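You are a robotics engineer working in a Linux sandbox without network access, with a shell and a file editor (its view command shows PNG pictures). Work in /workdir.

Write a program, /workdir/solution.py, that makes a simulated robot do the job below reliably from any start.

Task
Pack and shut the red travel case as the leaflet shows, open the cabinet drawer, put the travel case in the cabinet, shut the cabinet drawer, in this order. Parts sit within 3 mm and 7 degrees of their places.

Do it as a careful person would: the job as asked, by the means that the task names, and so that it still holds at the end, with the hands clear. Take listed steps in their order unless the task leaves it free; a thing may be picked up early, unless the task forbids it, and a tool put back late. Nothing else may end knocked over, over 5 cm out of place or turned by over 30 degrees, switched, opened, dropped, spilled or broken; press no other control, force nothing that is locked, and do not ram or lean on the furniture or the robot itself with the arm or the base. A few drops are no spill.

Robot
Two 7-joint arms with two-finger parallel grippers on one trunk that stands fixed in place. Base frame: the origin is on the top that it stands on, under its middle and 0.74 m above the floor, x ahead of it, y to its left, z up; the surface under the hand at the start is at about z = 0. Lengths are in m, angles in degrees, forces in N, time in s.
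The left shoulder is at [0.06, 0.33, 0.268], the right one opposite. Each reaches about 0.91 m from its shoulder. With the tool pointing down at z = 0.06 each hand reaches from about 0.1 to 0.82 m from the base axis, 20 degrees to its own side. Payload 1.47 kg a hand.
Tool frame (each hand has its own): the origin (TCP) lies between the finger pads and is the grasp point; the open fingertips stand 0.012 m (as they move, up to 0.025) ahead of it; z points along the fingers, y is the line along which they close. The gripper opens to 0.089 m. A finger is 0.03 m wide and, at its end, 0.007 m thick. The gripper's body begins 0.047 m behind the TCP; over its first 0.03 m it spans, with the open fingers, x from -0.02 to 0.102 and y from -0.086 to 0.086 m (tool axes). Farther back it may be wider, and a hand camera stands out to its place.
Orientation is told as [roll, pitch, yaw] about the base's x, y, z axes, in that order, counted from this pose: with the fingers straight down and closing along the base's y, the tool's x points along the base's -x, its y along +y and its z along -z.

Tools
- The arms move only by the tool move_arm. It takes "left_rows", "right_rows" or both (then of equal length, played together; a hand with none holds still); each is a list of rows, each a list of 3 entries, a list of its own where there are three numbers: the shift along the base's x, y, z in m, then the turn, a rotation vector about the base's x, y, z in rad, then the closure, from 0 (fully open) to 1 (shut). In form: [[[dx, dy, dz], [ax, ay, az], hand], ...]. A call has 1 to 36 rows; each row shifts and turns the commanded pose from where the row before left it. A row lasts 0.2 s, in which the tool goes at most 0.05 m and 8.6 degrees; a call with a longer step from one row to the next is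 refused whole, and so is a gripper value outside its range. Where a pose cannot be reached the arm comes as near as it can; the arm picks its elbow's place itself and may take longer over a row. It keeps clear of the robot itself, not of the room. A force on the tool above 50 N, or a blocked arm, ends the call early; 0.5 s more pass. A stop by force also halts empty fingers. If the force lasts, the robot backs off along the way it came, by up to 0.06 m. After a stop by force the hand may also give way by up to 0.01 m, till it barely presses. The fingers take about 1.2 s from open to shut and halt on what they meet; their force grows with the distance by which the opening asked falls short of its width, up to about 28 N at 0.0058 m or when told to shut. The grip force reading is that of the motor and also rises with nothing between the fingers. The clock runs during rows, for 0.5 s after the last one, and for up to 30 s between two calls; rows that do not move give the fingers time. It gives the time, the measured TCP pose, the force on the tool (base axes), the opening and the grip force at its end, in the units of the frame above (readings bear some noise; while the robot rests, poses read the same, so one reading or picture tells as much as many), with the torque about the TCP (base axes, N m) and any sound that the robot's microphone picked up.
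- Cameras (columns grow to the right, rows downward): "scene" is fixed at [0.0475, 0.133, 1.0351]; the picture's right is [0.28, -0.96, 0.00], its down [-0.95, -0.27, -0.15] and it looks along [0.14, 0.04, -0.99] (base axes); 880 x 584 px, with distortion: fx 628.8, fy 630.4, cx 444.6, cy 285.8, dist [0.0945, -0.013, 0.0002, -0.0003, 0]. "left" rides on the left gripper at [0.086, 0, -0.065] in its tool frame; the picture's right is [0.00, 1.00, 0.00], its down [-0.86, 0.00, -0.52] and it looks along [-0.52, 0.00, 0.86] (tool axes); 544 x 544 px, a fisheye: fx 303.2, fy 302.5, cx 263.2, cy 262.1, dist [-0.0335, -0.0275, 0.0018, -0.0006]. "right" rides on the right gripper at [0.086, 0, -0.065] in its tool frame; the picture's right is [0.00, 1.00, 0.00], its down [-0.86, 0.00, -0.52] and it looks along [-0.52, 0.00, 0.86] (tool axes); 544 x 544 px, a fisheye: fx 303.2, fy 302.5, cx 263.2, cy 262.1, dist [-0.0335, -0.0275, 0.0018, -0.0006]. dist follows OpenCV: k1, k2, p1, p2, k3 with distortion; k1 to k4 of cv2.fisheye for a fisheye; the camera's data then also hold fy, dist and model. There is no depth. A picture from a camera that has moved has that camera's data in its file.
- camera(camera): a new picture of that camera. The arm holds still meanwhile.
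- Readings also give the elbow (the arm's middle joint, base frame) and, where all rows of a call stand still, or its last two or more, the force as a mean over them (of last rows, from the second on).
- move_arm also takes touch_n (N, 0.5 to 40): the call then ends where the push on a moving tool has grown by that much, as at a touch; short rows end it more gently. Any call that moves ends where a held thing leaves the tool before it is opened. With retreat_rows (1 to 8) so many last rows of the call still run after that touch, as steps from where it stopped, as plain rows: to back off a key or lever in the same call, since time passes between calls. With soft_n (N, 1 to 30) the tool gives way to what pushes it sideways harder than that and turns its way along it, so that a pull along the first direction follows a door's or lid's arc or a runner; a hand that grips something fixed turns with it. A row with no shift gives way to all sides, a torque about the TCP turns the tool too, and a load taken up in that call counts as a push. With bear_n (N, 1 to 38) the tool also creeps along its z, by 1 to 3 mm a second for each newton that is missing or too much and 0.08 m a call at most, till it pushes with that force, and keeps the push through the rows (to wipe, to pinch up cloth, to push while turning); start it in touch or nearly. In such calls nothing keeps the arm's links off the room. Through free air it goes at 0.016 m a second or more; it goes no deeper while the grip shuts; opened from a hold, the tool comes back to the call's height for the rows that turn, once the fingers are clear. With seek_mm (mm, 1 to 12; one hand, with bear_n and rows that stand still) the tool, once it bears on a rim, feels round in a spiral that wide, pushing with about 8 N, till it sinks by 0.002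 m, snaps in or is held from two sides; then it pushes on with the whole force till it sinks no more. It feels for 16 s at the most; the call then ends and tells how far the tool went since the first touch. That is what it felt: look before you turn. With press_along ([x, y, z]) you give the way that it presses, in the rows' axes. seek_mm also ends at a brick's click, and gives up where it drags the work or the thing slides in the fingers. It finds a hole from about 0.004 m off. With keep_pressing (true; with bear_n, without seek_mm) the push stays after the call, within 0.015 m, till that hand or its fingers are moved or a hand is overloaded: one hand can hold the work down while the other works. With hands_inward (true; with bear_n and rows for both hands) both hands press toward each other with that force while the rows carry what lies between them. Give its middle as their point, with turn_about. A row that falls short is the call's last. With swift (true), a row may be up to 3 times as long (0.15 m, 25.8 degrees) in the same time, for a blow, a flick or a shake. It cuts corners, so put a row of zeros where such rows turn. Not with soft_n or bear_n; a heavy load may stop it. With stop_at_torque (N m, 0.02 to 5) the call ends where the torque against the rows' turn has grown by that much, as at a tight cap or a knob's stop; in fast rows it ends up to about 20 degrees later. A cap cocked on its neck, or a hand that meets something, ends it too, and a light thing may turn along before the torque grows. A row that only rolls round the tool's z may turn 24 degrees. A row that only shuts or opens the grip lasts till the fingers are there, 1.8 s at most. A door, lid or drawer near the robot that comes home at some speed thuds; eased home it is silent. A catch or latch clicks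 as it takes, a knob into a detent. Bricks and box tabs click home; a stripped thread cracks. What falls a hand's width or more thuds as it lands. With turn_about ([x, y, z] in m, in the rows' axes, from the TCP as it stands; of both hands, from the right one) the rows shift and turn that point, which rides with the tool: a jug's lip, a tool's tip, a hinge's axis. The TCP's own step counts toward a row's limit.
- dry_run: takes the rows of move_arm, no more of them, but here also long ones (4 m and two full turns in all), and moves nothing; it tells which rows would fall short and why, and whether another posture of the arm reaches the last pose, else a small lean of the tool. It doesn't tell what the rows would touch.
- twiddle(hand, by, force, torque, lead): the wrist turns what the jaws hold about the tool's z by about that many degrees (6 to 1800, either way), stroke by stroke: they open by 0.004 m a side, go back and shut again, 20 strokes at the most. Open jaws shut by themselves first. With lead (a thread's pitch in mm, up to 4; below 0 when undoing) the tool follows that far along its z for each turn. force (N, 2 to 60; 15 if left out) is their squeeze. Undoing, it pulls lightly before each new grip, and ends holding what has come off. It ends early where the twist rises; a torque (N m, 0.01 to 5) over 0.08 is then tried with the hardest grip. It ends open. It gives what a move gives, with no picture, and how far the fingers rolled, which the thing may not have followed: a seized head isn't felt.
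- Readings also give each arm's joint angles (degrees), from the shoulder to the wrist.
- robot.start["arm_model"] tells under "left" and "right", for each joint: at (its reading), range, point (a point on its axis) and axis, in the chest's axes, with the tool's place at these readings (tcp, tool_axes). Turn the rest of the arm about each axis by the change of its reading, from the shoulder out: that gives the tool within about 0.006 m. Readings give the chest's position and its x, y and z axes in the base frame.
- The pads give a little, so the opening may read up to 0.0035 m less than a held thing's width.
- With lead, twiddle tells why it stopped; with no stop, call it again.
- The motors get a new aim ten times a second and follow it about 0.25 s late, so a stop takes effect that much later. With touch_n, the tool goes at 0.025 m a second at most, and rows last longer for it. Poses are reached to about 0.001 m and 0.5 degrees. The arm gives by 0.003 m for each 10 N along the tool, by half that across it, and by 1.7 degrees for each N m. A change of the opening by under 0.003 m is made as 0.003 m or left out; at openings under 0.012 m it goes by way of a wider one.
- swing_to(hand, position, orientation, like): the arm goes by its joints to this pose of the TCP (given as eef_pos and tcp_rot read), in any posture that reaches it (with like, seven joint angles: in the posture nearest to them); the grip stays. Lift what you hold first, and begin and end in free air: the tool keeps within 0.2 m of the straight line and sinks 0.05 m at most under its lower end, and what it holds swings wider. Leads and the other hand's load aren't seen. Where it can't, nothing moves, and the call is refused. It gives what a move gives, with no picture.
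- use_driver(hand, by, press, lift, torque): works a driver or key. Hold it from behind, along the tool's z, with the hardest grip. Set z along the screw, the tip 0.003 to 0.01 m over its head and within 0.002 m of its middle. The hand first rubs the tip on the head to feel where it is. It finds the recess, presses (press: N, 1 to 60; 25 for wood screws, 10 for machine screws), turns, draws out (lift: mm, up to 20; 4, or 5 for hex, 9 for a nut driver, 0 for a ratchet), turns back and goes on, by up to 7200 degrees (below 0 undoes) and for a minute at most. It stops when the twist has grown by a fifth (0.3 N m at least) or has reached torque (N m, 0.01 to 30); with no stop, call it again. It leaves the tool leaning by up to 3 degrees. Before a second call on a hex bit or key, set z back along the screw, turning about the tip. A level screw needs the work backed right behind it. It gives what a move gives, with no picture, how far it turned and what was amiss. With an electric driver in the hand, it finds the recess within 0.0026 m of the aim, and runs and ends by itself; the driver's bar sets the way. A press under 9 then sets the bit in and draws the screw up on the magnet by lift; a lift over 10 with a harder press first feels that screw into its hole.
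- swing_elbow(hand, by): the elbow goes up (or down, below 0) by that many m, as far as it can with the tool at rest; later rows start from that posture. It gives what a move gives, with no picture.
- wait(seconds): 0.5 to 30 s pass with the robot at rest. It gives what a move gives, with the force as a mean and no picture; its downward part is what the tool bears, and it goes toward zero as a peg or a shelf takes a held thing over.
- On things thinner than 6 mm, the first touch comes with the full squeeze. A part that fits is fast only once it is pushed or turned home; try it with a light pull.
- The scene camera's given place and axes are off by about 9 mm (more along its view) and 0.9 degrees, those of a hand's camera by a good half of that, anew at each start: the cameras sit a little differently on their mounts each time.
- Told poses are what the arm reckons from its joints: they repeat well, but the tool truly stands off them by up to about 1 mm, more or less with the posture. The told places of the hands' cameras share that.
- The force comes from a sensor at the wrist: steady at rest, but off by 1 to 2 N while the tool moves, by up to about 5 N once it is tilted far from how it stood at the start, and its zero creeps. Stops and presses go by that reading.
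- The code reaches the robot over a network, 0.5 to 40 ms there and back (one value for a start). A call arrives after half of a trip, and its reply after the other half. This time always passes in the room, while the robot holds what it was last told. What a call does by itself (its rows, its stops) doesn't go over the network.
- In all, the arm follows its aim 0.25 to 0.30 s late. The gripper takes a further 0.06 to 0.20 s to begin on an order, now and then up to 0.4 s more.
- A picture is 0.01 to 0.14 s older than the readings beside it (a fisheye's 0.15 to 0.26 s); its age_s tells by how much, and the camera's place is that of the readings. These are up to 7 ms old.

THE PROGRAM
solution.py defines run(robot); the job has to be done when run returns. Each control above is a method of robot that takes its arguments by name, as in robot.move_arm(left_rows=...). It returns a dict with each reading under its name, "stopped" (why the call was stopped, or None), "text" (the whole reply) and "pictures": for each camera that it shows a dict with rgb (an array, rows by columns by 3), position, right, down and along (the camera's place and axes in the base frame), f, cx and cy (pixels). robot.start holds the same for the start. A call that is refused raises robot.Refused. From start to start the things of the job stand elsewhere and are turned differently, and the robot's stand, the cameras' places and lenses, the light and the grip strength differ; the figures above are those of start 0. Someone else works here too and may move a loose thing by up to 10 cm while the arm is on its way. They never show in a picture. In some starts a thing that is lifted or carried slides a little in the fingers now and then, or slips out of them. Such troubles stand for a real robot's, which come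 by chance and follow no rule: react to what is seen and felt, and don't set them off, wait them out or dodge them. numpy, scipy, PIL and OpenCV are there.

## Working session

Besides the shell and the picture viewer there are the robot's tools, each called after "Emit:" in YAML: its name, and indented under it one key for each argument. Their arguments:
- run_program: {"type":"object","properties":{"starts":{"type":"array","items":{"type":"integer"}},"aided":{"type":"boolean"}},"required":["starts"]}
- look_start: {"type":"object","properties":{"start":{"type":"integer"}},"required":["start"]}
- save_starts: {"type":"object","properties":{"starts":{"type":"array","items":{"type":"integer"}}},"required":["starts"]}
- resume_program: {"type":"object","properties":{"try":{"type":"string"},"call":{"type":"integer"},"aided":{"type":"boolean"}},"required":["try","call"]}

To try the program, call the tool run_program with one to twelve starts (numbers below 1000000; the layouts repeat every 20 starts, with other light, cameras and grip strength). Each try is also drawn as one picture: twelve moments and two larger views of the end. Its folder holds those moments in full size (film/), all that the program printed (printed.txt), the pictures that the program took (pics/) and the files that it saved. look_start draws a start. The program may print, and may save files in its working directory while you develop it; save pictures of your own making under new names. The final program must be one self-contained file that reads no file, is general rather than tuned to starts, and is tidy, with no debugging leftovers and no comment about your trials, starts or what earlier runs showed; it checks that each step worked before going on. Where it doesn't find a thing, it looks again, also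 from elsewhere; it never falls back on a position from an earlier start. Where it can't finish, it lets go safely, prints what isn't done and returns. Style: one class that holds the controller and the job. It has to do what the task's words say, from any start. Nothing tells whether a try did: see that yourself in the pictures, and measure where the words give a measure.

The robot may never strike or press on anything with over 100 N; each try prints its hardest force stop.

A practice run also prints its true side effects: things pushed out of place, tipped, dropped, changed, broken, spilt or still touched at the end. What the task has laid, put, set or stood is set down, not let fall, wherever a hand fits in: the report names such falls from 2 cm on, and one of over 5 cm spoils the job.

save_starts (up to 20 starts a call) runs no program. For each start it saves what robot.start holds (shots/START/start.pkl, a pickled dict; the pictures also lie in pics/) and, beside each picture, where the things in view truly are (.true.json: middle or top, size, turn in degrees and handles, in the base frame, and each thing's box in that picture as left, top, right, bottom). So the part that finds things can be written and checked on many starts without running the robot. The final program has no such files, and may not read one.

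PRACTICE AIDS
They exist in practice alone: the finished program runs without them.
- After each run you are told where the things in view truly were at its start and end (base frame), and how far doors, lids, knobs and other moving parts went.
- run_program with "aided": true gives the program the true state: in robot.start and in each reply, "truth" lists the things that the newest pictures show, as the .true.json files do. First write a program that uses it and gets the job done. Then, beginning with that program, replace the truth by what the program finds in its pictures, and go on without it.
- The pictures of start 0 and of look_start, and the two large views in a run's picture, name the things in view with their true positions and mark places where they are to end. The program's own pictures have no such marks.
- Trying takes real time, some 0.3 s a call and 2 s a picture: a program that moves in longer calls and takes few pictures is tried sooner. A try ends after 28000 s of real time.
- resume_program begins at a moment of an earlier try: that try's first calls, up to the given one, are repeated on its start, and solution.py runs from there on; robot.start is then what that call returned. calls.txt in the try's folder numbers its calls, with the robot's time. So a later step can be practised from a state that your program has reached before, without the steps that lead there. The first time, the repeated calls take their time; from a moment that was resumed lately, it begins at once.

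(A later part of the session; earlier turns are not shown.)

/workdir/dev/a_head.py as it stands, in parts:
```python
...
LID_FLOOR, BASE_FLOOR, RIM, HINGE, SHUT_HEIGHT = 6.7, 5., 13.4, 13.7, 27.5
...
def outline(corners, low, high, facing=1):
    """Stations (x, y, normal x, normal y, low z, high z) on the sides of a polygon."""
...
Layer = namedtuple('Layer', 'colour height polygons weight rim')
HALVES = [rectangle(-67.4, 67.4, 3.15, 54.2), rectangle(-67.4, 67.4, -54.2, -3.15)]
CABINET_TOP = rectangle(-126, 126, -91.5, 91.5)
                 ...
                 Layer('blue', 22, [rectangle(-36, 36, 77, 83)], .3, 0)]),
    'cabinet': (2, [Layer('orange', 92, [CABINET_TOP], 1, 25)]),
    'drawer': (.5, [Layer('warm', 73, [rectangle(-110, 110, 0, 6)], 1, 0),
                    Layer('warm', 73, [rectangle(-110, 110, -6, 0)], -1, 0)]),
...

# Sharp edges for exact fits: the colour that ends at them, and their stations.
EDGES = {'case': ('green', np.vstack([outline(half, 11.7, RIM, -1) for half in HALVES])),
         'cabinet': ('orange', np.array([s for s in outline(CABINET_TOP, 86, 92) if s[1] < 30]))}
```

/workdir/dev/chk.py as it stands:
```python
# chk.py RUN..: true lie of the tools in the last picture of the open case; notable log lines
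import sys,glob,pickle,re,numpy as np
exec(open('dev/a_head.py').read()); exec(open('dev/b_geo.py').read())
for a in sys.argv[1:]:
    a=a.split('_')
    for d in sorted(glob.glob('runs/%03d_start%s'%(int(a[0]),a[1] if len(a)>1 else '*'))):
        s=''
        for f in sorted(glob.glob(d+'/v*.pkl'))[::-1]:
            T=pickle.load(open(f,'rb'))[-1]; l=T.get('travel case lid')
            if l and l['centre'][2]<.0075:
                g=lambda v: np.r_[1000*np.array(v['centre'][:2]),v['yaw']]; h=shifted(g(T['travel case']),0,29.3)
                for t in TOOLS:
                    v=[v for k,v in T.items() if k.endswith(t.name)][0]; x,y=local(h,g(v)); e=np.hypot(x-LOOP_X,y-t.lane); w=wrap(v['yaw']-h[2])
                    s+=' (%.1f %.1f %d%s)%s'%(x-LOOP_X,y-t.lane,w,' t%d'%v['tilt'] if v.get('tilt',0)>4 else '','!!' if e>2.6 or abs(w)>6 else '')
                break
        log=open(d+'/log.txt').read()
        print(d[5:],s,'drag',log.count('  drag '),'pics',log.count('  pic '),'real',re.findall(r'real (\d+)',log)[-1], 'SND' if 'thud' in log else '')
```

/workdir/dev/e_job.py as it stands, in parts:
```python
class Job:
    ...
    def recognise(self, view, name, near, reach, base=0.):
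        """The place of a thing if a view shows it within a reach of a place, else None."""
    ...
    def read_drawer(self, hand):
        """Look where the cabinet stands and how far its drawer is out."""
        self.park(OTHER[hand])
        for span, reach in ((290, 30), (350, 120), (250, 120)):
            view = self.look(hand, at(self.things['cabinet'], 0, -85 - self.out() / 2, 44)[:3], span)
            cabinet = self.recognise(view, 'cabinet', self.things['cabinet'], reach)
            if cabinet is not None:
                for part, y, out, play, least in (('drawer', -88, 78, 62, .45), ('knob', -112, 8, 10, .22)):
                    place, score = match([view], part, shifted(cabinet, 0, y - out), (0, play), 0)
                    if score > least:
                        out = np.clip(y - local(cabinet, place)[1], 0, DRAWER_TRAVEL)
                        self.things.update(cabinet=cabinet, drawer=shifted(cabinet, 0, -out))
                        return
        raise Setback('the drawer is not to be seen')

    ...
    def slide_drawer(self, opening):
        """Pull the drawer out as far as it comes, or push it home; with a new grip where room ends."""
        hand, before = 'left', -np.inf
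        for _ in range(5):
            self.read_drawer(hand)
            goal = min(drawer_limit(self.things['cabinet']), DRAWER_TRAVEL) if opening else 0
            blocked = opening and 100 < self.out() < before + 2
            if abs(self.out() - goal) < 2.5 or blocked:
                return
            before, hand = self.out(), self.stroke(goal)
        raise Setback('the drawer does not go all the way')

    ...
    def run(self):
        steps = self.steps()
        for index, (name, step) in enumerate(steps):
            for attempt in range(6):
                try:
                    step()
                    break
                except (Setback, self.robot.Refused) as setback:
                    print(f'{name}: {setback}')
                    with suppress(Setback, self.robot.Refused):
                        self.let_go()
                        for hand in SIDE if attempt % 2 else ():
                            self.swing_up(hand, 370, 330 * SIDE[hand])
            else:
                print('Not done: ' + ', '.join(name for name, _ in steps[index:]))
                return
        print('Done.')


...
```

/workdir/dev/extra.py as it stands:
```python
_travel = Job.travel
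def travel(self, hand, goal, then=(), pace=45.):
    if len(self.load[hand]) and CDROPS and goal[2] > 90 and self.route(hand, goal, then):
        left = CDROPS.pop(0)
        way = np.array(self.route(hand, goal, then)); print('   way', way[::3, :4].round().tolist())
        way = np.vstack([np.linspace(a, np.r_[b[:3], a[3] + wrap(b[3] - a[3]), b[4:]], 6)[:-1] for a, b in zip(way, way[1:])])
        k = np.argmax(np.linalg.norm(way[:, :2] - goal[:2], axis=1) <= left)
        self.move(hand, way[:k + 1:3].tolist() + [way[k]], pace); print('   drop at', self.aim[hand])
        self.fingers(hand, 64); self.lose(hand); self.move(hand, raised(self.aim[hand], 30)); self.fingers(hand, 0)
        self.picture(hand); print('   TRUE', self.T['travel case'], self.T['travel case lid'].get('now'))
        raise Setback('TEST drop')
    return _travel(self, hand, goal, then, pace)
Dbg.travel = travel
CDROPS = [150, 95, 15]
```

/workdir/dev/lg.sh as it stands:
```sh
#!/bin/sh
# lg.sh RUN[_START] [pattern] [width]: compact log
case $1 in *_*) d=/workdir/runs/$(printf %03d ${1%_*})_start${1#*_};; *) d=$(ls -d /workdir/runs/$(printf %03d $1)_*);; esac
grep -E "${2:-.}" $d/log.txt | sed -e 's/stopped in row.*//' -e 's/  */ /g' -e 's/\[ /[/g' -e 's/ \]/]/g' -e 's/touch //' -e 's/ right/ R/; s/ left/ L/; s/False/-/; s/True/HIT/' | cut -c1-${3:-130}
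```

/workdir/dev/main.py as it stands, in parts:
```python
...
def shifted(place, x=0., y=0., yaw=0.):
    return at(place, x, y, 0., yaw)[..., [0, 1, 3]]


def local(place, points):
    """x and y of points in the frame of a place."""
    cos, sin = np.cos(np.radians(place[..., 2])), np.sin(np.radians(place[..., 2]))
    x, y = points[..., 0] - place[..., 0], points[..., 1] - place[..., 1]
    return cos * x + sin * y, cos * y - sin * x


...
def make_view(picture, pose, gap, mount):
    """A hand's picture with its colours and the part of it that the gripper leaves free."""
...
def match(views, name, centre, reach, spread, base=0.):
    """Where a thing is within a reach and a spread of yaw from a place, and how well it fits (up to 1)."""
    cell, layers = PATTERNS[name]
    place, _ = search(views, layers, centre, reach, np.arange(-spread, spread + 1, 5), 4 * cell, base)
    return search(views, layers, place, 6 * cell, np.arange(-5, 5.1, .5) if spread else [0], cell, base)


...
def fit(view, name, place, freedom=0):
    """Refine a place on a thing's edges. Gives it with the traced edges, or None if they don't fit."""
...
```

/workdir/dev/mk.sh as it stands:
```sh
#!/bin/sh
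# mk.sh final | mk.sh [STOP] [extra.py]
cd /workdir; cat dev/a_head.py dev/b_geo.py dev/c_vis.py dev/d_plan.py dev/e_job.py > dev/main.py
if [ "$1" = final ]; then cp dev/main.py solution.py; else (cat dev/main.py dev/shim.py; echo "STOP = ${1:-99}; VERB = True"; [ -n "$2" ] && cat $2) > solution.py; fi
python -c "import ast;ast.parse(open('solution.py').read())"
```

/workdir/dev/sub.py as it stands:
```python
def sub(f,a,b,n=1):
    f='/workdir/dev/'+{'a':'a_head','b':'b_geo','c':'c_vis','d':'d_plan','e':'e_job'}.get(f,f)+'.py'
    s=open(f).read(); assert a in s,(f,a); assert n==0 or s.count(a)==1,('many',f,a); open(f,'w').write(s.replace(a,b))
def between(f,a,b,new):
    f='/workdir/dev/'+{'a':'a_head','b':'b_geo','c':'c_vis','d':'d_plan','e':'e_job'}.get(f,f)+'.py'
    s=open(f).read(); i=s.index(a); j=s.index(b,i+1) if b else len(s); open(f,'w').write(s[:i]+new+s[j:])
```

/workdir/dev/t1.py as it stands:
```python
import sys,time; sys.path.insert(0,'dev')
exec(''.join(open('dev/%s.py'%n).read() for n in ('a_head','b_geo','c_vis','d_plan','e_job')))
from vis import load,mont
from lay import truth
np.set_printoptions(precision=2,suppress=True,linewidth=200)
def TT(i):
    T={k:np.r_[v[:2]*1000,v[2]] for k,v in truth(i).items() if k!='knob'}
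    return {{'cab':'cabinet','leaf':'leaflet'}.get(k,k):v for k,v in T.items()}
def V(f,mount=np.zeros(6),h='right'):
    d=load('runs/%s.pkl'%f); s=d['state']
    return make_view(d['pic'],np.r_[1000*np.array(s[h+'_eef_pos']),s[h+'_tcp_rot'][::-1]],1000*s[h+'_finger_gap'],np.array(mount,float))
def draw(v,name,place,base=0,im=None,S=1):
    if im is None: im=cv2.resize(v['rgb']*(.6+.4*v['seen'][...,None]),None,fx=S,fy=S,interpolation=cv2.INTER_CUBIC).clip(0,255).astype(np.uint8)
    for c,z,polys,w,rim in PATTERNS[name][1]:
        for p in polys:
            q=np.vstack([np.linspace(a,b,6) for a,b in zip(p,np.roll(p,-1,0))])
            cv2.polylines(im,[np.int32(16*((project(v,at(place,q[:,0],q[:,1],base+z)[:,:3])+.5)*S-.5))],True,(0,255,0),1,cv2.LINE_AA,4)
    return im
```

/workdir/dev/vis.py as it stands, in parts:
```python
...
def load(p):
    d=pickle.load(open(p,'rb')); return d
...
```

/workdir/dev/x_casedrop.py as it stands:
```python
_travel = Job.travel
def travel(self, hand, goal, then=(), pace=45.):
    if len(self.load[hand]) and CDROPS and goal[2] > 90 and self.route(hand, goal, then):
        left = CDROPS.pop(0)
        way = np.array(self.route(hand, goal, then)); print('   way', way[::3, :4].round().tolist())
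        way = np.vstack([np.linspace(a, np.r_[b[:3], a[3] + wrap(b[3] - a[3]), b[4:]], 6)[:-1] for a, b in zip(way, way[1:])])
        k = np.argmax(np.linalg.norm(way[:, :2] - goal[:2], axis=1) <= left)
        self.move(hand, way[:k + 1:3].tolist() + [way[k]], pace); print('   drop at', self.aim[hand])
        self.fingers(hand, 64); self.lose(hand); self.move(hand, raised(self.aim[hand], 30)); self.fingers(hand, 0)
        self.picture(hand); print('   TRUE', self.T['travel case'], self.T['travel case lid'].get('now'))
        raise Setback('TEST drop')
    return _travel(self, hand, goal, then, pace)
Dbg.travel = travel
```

```bash
cd /workdir && dev/lg.sh 72 "==|way|drop|TRUE|match shut|closed|HIT|put the|MOVED|sight" 200
```

```text
== 14 put the case in the drawer call 632 t=939 real 0
 match shut case [350.5 -2.2 -138.] d [0. -2. 0.] 0.88
 sight_shut_case 0.0
 closed L [357.2 3.9 28.4 42.2 25.1 -0.2] gap 56.0 grip 27.1 F [1.8 0.4 0.1]
 way [[357.0, 4.0, 40.0, 42.0], [349.0, 38.0, 40.0, -314.0], [331.0, 107.0, 139.0, -306.0], [305.0, 210.0, 139.0, -289.0], [287.0, 279.0, 104.0, 87.0]]
 drop at [324. 134.5 139.5 -302. 25. 0.]
 closed L [323.4 134.7 169.9 58. 25. -0.2] gap 0.0 grip 22.2 F [1.8 0.1 0.1]
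 MOVED caset [-35 107 32] 45
 TRUE {'name': 'travel case', 'centre': [0.316, 0.104, 0.039], 'size': [0.14, 0.056, 0.013], 'yaw': -93.0, 'tilt': 29, 'foot_top_z': [-0.001, 0.079]} -0.0
put the case in the drawer: TEST drop
== 14 put the case in the drawer call 659 t=972 real 19
 match shut case [319.8 105.2 -457.] d [19.1 7.6 25.] 0.70
 closed L [315. 186. 122. 98.2 18.1 0.] gap 0.0 grip 22.9 F [0.4 0. 1.]
 match shut case [316.4 118.7 -454.] d [-13. -5. 3.] 0.61
 sight_shut_case 43.23076923076924
 closed L [316.6 118. 72.8 85.8 -0.1 0.2] gap 56.0 grip 27.0 F [0.1 -0.1 0.1]
 way [[316.0, 119.0, 130.0, -274.0], [309.0, 157.0, 176.0, -275.0], [287.0, 270.0, 176.0, -273.0]]
 drop at [304.7 179.3 176.5 -275.5 0. 0.]
 closed L [304.6 178.8 206.3 84.6 -0.1 0.1] gap 0.0 grip 21.1 F [-0.2 0.4 -0.2]
 MOVED caset [-13 -6 -1] -9
 TRUE {'name': 'travel case', 'centre': [0.303, 0.098, 0.038], 'size': [0.14, 0.056, 0.013], 'yaw': -102.0, 'tilt': 28, 'foot_top_z': [-0.001, 0.077]} -0.0
put the case in the drawer: TEST drop
== 14 put the case in the drawer call 695 t=1014 real 45
 match shut case [307.8 112.5 -465.5] d [66.2 9.5 -10.] 0.31
 match shut case [303.6 99.1 -460.5] d [14. -0.5 5.] 0.65
 match shut case [302.9 106.4 -457.5] d [-7. -2. 3.] 0.70
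 match shut case [306.6 111. -464.] d [-5.1 3.1 -6.5] 0.50
 sight_shut_case 43.030769230769224
 closed L [306.9 110.5 73.9 76. 0. -0.3] gap 56.8 grip 26.7 F [-0.3 0.7 0.4]
 way [[307.0, 111.0, 130.0, -284.0], [303.0, 143.0, 176.0, -283.0], [291.0, 238.0, 176.0, -277.0], [287.0, 270.0, 106.0, 87.0]]
put the case in the drawer: the L arm stopped: 
== 14 put the case in the drawer call 734 t=1062 real 69
 MOVED caset [4 7 2] -1
 match shut case [314.3 105.2 -110.] d [4.1 9. -6.] 0.69
 closed L [321.4 171.1 121.8 75.9 18. 0.] gap 0.0 grip 20.9 F [0.6 0.1 0.1]
 match shut case [311.7 118. -103.5] d [-11.2 -6.8 6.5] 0.59
 sight_shut_case 43.43076923076923
 closed L [311.1 118.6 73.7 76.6 0. 0.] gap 56.4 grip 27.2 F [0.1 0.4 0.2]
 MOVED caset [-23 157 -9] 8
 match shut case [285.1 260.3 -92.9] d [10. 0. 0.] 0.86
 sight_shut_case 23.5
== 15 shut the drawer call 766 t=1102 real 92
 closed L [194.8 266.7 52.6 -2.8 -24.8 34.8] gap 23.7 grip 27.8 F [-0.8 -3.4 1.]
 MOVED caset [125 -4 0] 0; drawc [125 -4 0] 0
```

```bash
cd /workdir && dev/lg.sh 72 . 200 | tail -22; python dev/sh.py 72 $(grep -c "  pic " runs/072_start25/log.txt) S=2
```

```text
 dry run fails R [211.1 -610.4 334.4 -242. 0. 0.3] [321.2 248.9 131.7 -182.8 10. -20.]
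 DRY R hand would fall short: row 20, 21, 22, 23, 24, 25, 26 (row 20: the arm would meet the other arm; short by 0.033 m and 1.0 degrees; another posture of the arm reaches the last pose)
 dry run fails R [211.1 -610.4 246.7 -242. 0. 0.3] [321.2 248.9 131.7 -182.8 10. -20.]
 DRY R hand would fall short: row 20, 21, 22, 23, 24, 25, 26, 27, 28, 29, 30, 31, 32, 33, 34, 35, 36 (row 20: the arm would meet the other arm; short by 0.003 m and 0.0 degrees; another posture of the
 dry run fails R [211.1 -610.4 344.4 118. 0. 0.3] [321.2 248.9 131.7 -182.8 10. -20.]
 DRY R hand would fall short: row 20, 21, 22, 23, 24, 25, 26, 27, 28, 29 (row 20: the arm would meet the other arm; short by 0.031 m and 1.0 degrees; another posture of the arm reaches the last pose)
 dry run fails R [211.1 -610.4 299.4 -242. 0. 0.3] [321.2 248.9 131.7 -182.8 10. -20.]
 DRY R hand would fall short: row 20, 21, 22, 23, 24, 25, 26, 27, 28, 29, 30, 31, 32, 33, 34 (row 20: the arm would meet the other arm; short by 0.03 m and 1.0 degrees; another posture of the arm reac
 dry run fails R [211.1 -610.4 299.4 -242. 0. 0.3] [321.2 248.9 131.7 -182.8 10. -20.]
 DRY R hand would fall short: row 20, 21, 22, 23, 24, 25, 26, 27, 28, 29, 30, 31, 32, 33, 34, 35, 36 (row 20: the arm would meet the other arm; short by 0.021 m and 1.0 degrees; another posture of the
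 dry run fails R [211.1 -610.4 299.4 -242. 0. 0.3] [321.2 248.9 131.7 -182.8 10. -20.]
 L - [194.5 268.2 53.2 -2.6 -24.9 35.1] off [0.9 0.3 0.3] F [-2.6 -0.3 1.] gap 45.6 
 closed L [194.8 266.7 52.6 -2.8 -24.8 34.8] gap 23.7 grip 27.8 F [-0.8 -3.4 1.]
 L HIT [320.3 260.9 52.7 -3.4 -24.4 34.7] off [-0.6 -0.7 -0.2] F [-0.4 -4.7 0.7] gap 23.2 
 stroke L
 MOVED caset [125 -4 0] 0; drawc [125 -4 0] 0
 pic 18 L [423.5 284.7 245.5 17. 18.2 0.3] j [49 -8 -43 119 1 83 -156] t=1148
 match cabinet [447.3 262.2 -94.3] d [-0. -2. -1.5] 0.73
 fit cabinet (array([445.8, 263.3, -93.3]), 38)
 match drawer [331.7 272.9 -93.3] d [-3. 51.5 0.] 0.06
 match knob [333. 269.8 -93.3] d [0. 7. 0.] 0.35
Done.
```

View /workdir/v/a.png

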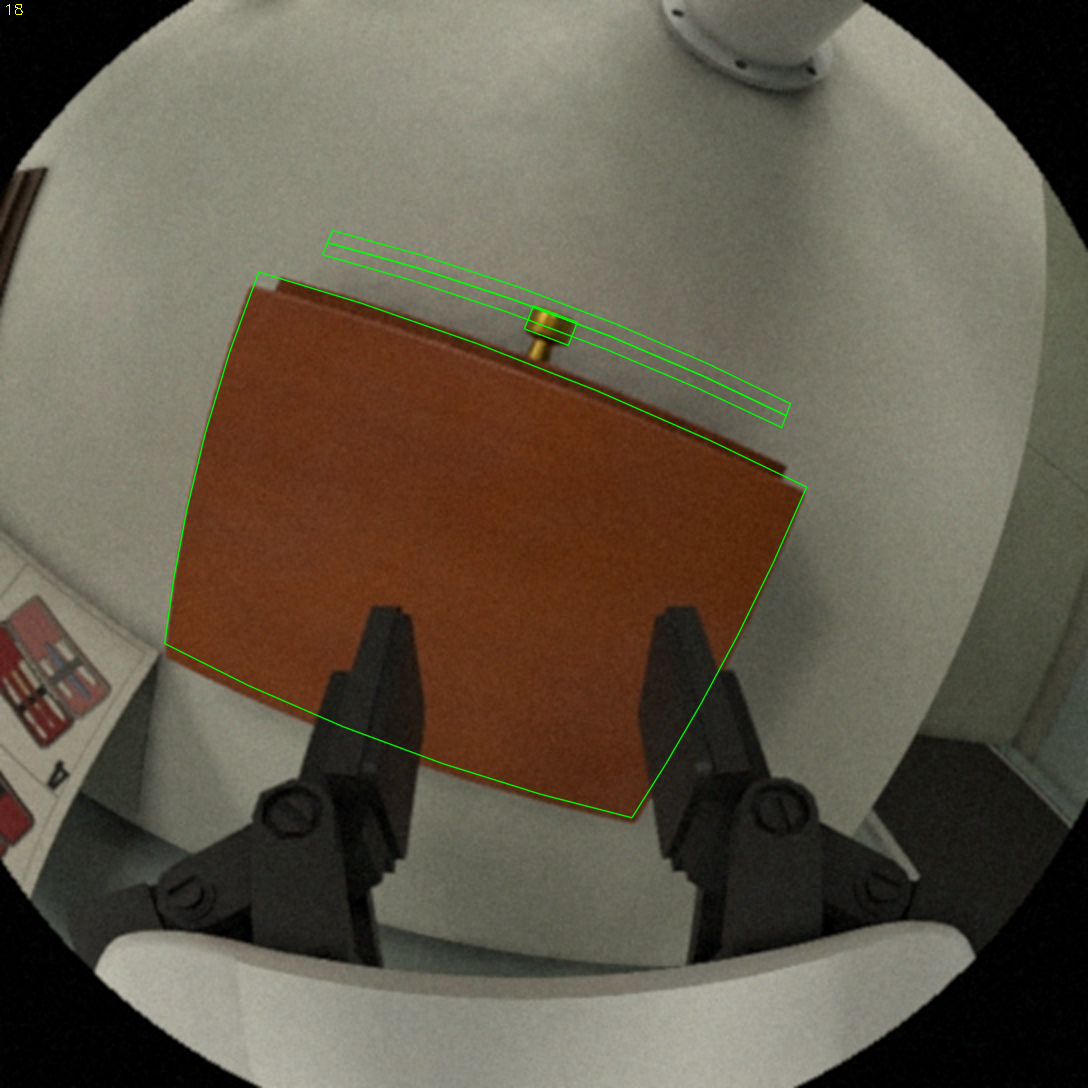

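```bash
cd /workdir && cat dev/sh.py | head -20; cat > dev/t15.py <<'E'
exec(open('dev/t1.py').read())
import glob,pickle
def getv(d,n):
    p,jpg,pose,gap,mount,things,T=pickle.load(open(d+'/v%03d.pkl'%n,'rb')); p['rgb']=cv2.imdecode(jpg,1)
    return make_view(p,pose,gap,mount),things,T
ALL=outline(CABINET_TOP,86,92)
for a in sys.argv[1:]:
  for d in sorted(glob.glob('runs/%03d_start*'%int(a))):
    M=[eval(l) for l in open(d+'/marks.txt')]; ns=sorted({m[0] for m in M if m[1]=='drawer'}); s=d[5:]
    for n in ns:
        v,things,T=getv(d,n); true=1000*T['cabinet drawer']['now']
        c0=np.array([m[2] for m in M if m[0]==n and m[1]=='cabinet'][-1]); s+=' | %.0f:'%true
        for st in (ALL[ALL[:,1]<30],ALL[ALL[:,1]>-90]):
            EDGES['cabinet']=('orange',st); r=fit(v,'cabinet',c0)
            if not r: s+=' none'; continue
            c=r[0]
            for part,y,out,play,least in (('drawer',-88,78,62,.45),('knob',-112,8,10,.22)):
                place,score=match([v],part,shifted(c,0,y-out),(0,play),0)
                if score>least: break
            s+=' %s%.1f'%(part[0],y-local(c,place)[1]-true)
        if r: s+='(%d)'%(r[1][0][:,1]>90).sum()
    print(s)
E
python dev/t15.py 66 67 72
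```

```text
# sh.py RUNDIR n n n ... [S=scale] [C=cols] [crop=x0,y0,x1,y1]: pictures of a run with their matches -> v/a.png
exec(open('/workdir/dev/t1.py').read())
import pickle,glob,os
def LV(run,n):
    p,jpg,pose,gap,mount,things,T=pickle.load(open('%s/v%03d.pkl'%(run,n),'rb')); p['rgb']=cv2.imdecode(jpg,1)
    v=make_view(p,pose,gap,mount); v['things']=things; v['T']=T; v['pose']=pose; v['gap']=gap; return v
def RUN(a): a=str(a).split('_'); return glob.glob('/workdir/runs/%03d_start%s'%(int(a[0]),a[1] if len(a)>1 else '*'))[0]
if __name__=='__main__':
    run=RUN(sys.argv[1]); o=dict(a.split('=') for a in sys.argv[2:] if '=' in a); S=float(o.get('S',.8))
    marks=[eval(l) for l in open(run+'/marks.txt')] if os.path.exists(run+'/marks.txt') and 'raw' not in o else []
    ns=[int(a) for a in sys.argv[2:] if '=' not in a]; ims=[]
    for n in ns:
        v=LV(run,n); im=cv2.resize(v['rgb'],None,fx=S,fy=S,interpolation=cv2.INTER_CUBIC)
        for m in marks:
            if m[0]==n: draw(v,m[1],np.array(m[2]),m[3],im,S)
        if 'crop' in o: x0,y0,x1,y1=[int(S*int(k)) for k in o['crop'].split(',')]; im=im[y0:y1,x0:x1]
        ims.append(im)
    mont(ims,int(o.get('C',min(4,len(ims)))),'/workdir/v/a.png',labels=ns)
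066_start12 | 0: k-3.0 k-4.5(17) | 0: k-2.5 k-4.0(18) | 135: d-1.0 d1.0(20) | 135: d-1.0 d0.5(20) | 135: d0.0 d0.5(20) | -0: k-2.5 k-3.5(10)
066_start15 | 0: k-2.5 k-3.5(20) | 0: k-2.5 k-3.5(20) | 135: d-2.0 d-0.0(6) | 135: d-2.0 d-2.0(6) | 135: d-1.5 d-1.0(20) | 0: k-2.0 k-3.0(13)
066_start17
066_start19 | 0: k-2.0 k-3.5(17) | 0: k-2.0 k-3.5(19) | 135: d-1.5 none | 135: d-2.0 none | 135: d-2.0 d-1.0(20) | 0: k-2.0 k-3.5(10)
067_start17 | 0: k-2.5 k-4.0(17) | 0: k-2.5 k-4.0(17) | 135: d-2.0 d0.5(10) | 135: d-2.5 none | 135: d-2.0 d-0.0(20) | 0: k-3.0 k-3.0(8)
067_start21 | 0: k-2.5 k-3.0(16) | 0: k-2.5 k-4.0(15) | 0: k-3.0 k-3.5(15) | 122: d-1.0 d1.0(9) | 129: d-1.4 d0.1(17) | 129: d-1.4 d0.1(17) | 129: d-1.8 d1.2(10) | 62: d1.3 d0.8(13) | -0: k-2.5 k-4.0(15)
067_start24 | 0: k-3.0 k-5.0(18) | 0: k-3.0 k-4.0(20) | 0: k-3.0 k-4.5(18) | 135: d-0.5 d-0.5(20) | 135: d-1.0 d-0.5(20) | 135: d0.5 d-0.5(18) | 0: k-2.5 k-4.0(11)
067_start25 | 0: k-2.5 k-4.5(20) | 0: k-2.5 k-4.0(20) | 135: d-1.5 none | 135: d-1.5 none | 135: d-1.5 d-0.0(20) | 0: k-2.5 k-3.5(11)
067_start27 | 0: k-2.0 k-4.0(19) | 0: k-2.5 k-4.0(16) | 0: k-2.5 k-4.0(15) | 0: k-2.5 k-3.0(19) | 132: d-0.6 d0.4(8) | 132: d-2.0 d0.0(18) | 132: d-0.5 d-0.5(16) | 0: k-2.5 k-3.5(8)
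067_start29 | 0: k-2.0 k-4.0(17) | 0: k-2.0 k-4.5(13) | 135: d-2.0 none | 135: d-2.0 none | 135: d-2.0 none | -0: k-2.5 k-3.0(8)
067_start35 | 0: k-2.0 k-3.5(20) | 0: k-2.5 k-4.0(20) | 135: d-2.0 d1.0(9) | 135: d-2.0 none | 135: d-2.0 d-0.5(20) | -0: k-2.5 k-3.0(15)
067_start56 | 0: k-2.5 k-2.5(14) | 0: k-2.0 k-2.5(7) | 0: k-2.0 k-3.5(20) | 0: k-2.0 k-3.0(19) | 122: d-1.3 d0.7(4) | 122: d-1.2 d-0.2(20) | 122: d-1.6 d-2.1(14) | 121: d-0.3 d0.2(13) | 0: k-2.5 k-3.0(7)
072_start25 | 135: d-1.5 d0.0(5) | 135: d-1.5 d-0.5(20) | 135: d-1.5 d-0.5(20) | 135: d-1.5 d-0.5(20) | 135: d-1.5 d-0.0(20) | 10: k-8.9 d3.1(11)
```

```bash
cd /workdir && cat > /tmp/ed.py <<'E'
exec(open('dev/sub.py').read())
sub('a','''# Sharp edges for exact fits: the colour that ends at them, and their stations.
EDGES = {'case': ('green', np.vstack([outline(half, 11.7, RIM, -1) for half in HALVES])),
         'cabinet': ('orange', np.array([s for s in outline(CABINET_TOP, 86, 92) if s[1] < 30]))}
''','''# Sharp edges for exact fits: the colour that ends at them, and their stations. A drawer that is
# nearly shut would pass for the cabinet's front edge, so the back edge serves then.
EDGES = {'case': ('green', np.vstack([outline(half, 11.7, RIM, -1) for half in HALVES])),
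         'cabinet': ('orange', np.array([s for s in outline(CABINET_TOP, 86, 92) if s[1] < 30])),
         'shut cabinet': ('orange', np.array([s for s in outline(CABINET_TOP + [0, -1], 86, 92) if s[1] > -90]))}
''')
sub('a',"""    'cabinet': (2, [Layer('orange', 92, [CABINET_TOP], 1, 25)]),
""","""    **dict.fromkeys(('cabinet', 'shut cabinet'), (2, [Layer('orange', 92, [CABINET_TOP], 1, 25)])),
""")
sub('e',"""            cabinet = self.recognise(view, 'cabinet', self.things['cabinet'], reach)
""","""            cabinet = self.recognise(view, 'cabinet' if self.out() > 30 else 'shut cabinet', self.things['cabinet'], reach)
""")
sub('e',"('knob', -112, 8, 10, .22)","('knob', -109.5, 8, 10, .22)")
sub('e',"""            blocked = opening and 100 < self.out() < before + 2
            if abs(self.out() - goal) < 2.5 or blocked:
""","""            at_stop = abs(self.out() - before) < 2 and (self.out() > 100 if opening else self.out() < 5)
            if abs(self.out() - goal) < 2.5 or at_stop:
""")
sub('e',"except (Setback, self.robot.Refused) as setback:","except (Setback, self.robot.Refused, LookupError, ValueError) as setback:")
E
python /tmp/ed.py; rm dev/extra.py; dev/mk.sh
```

```text
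(no output)
```

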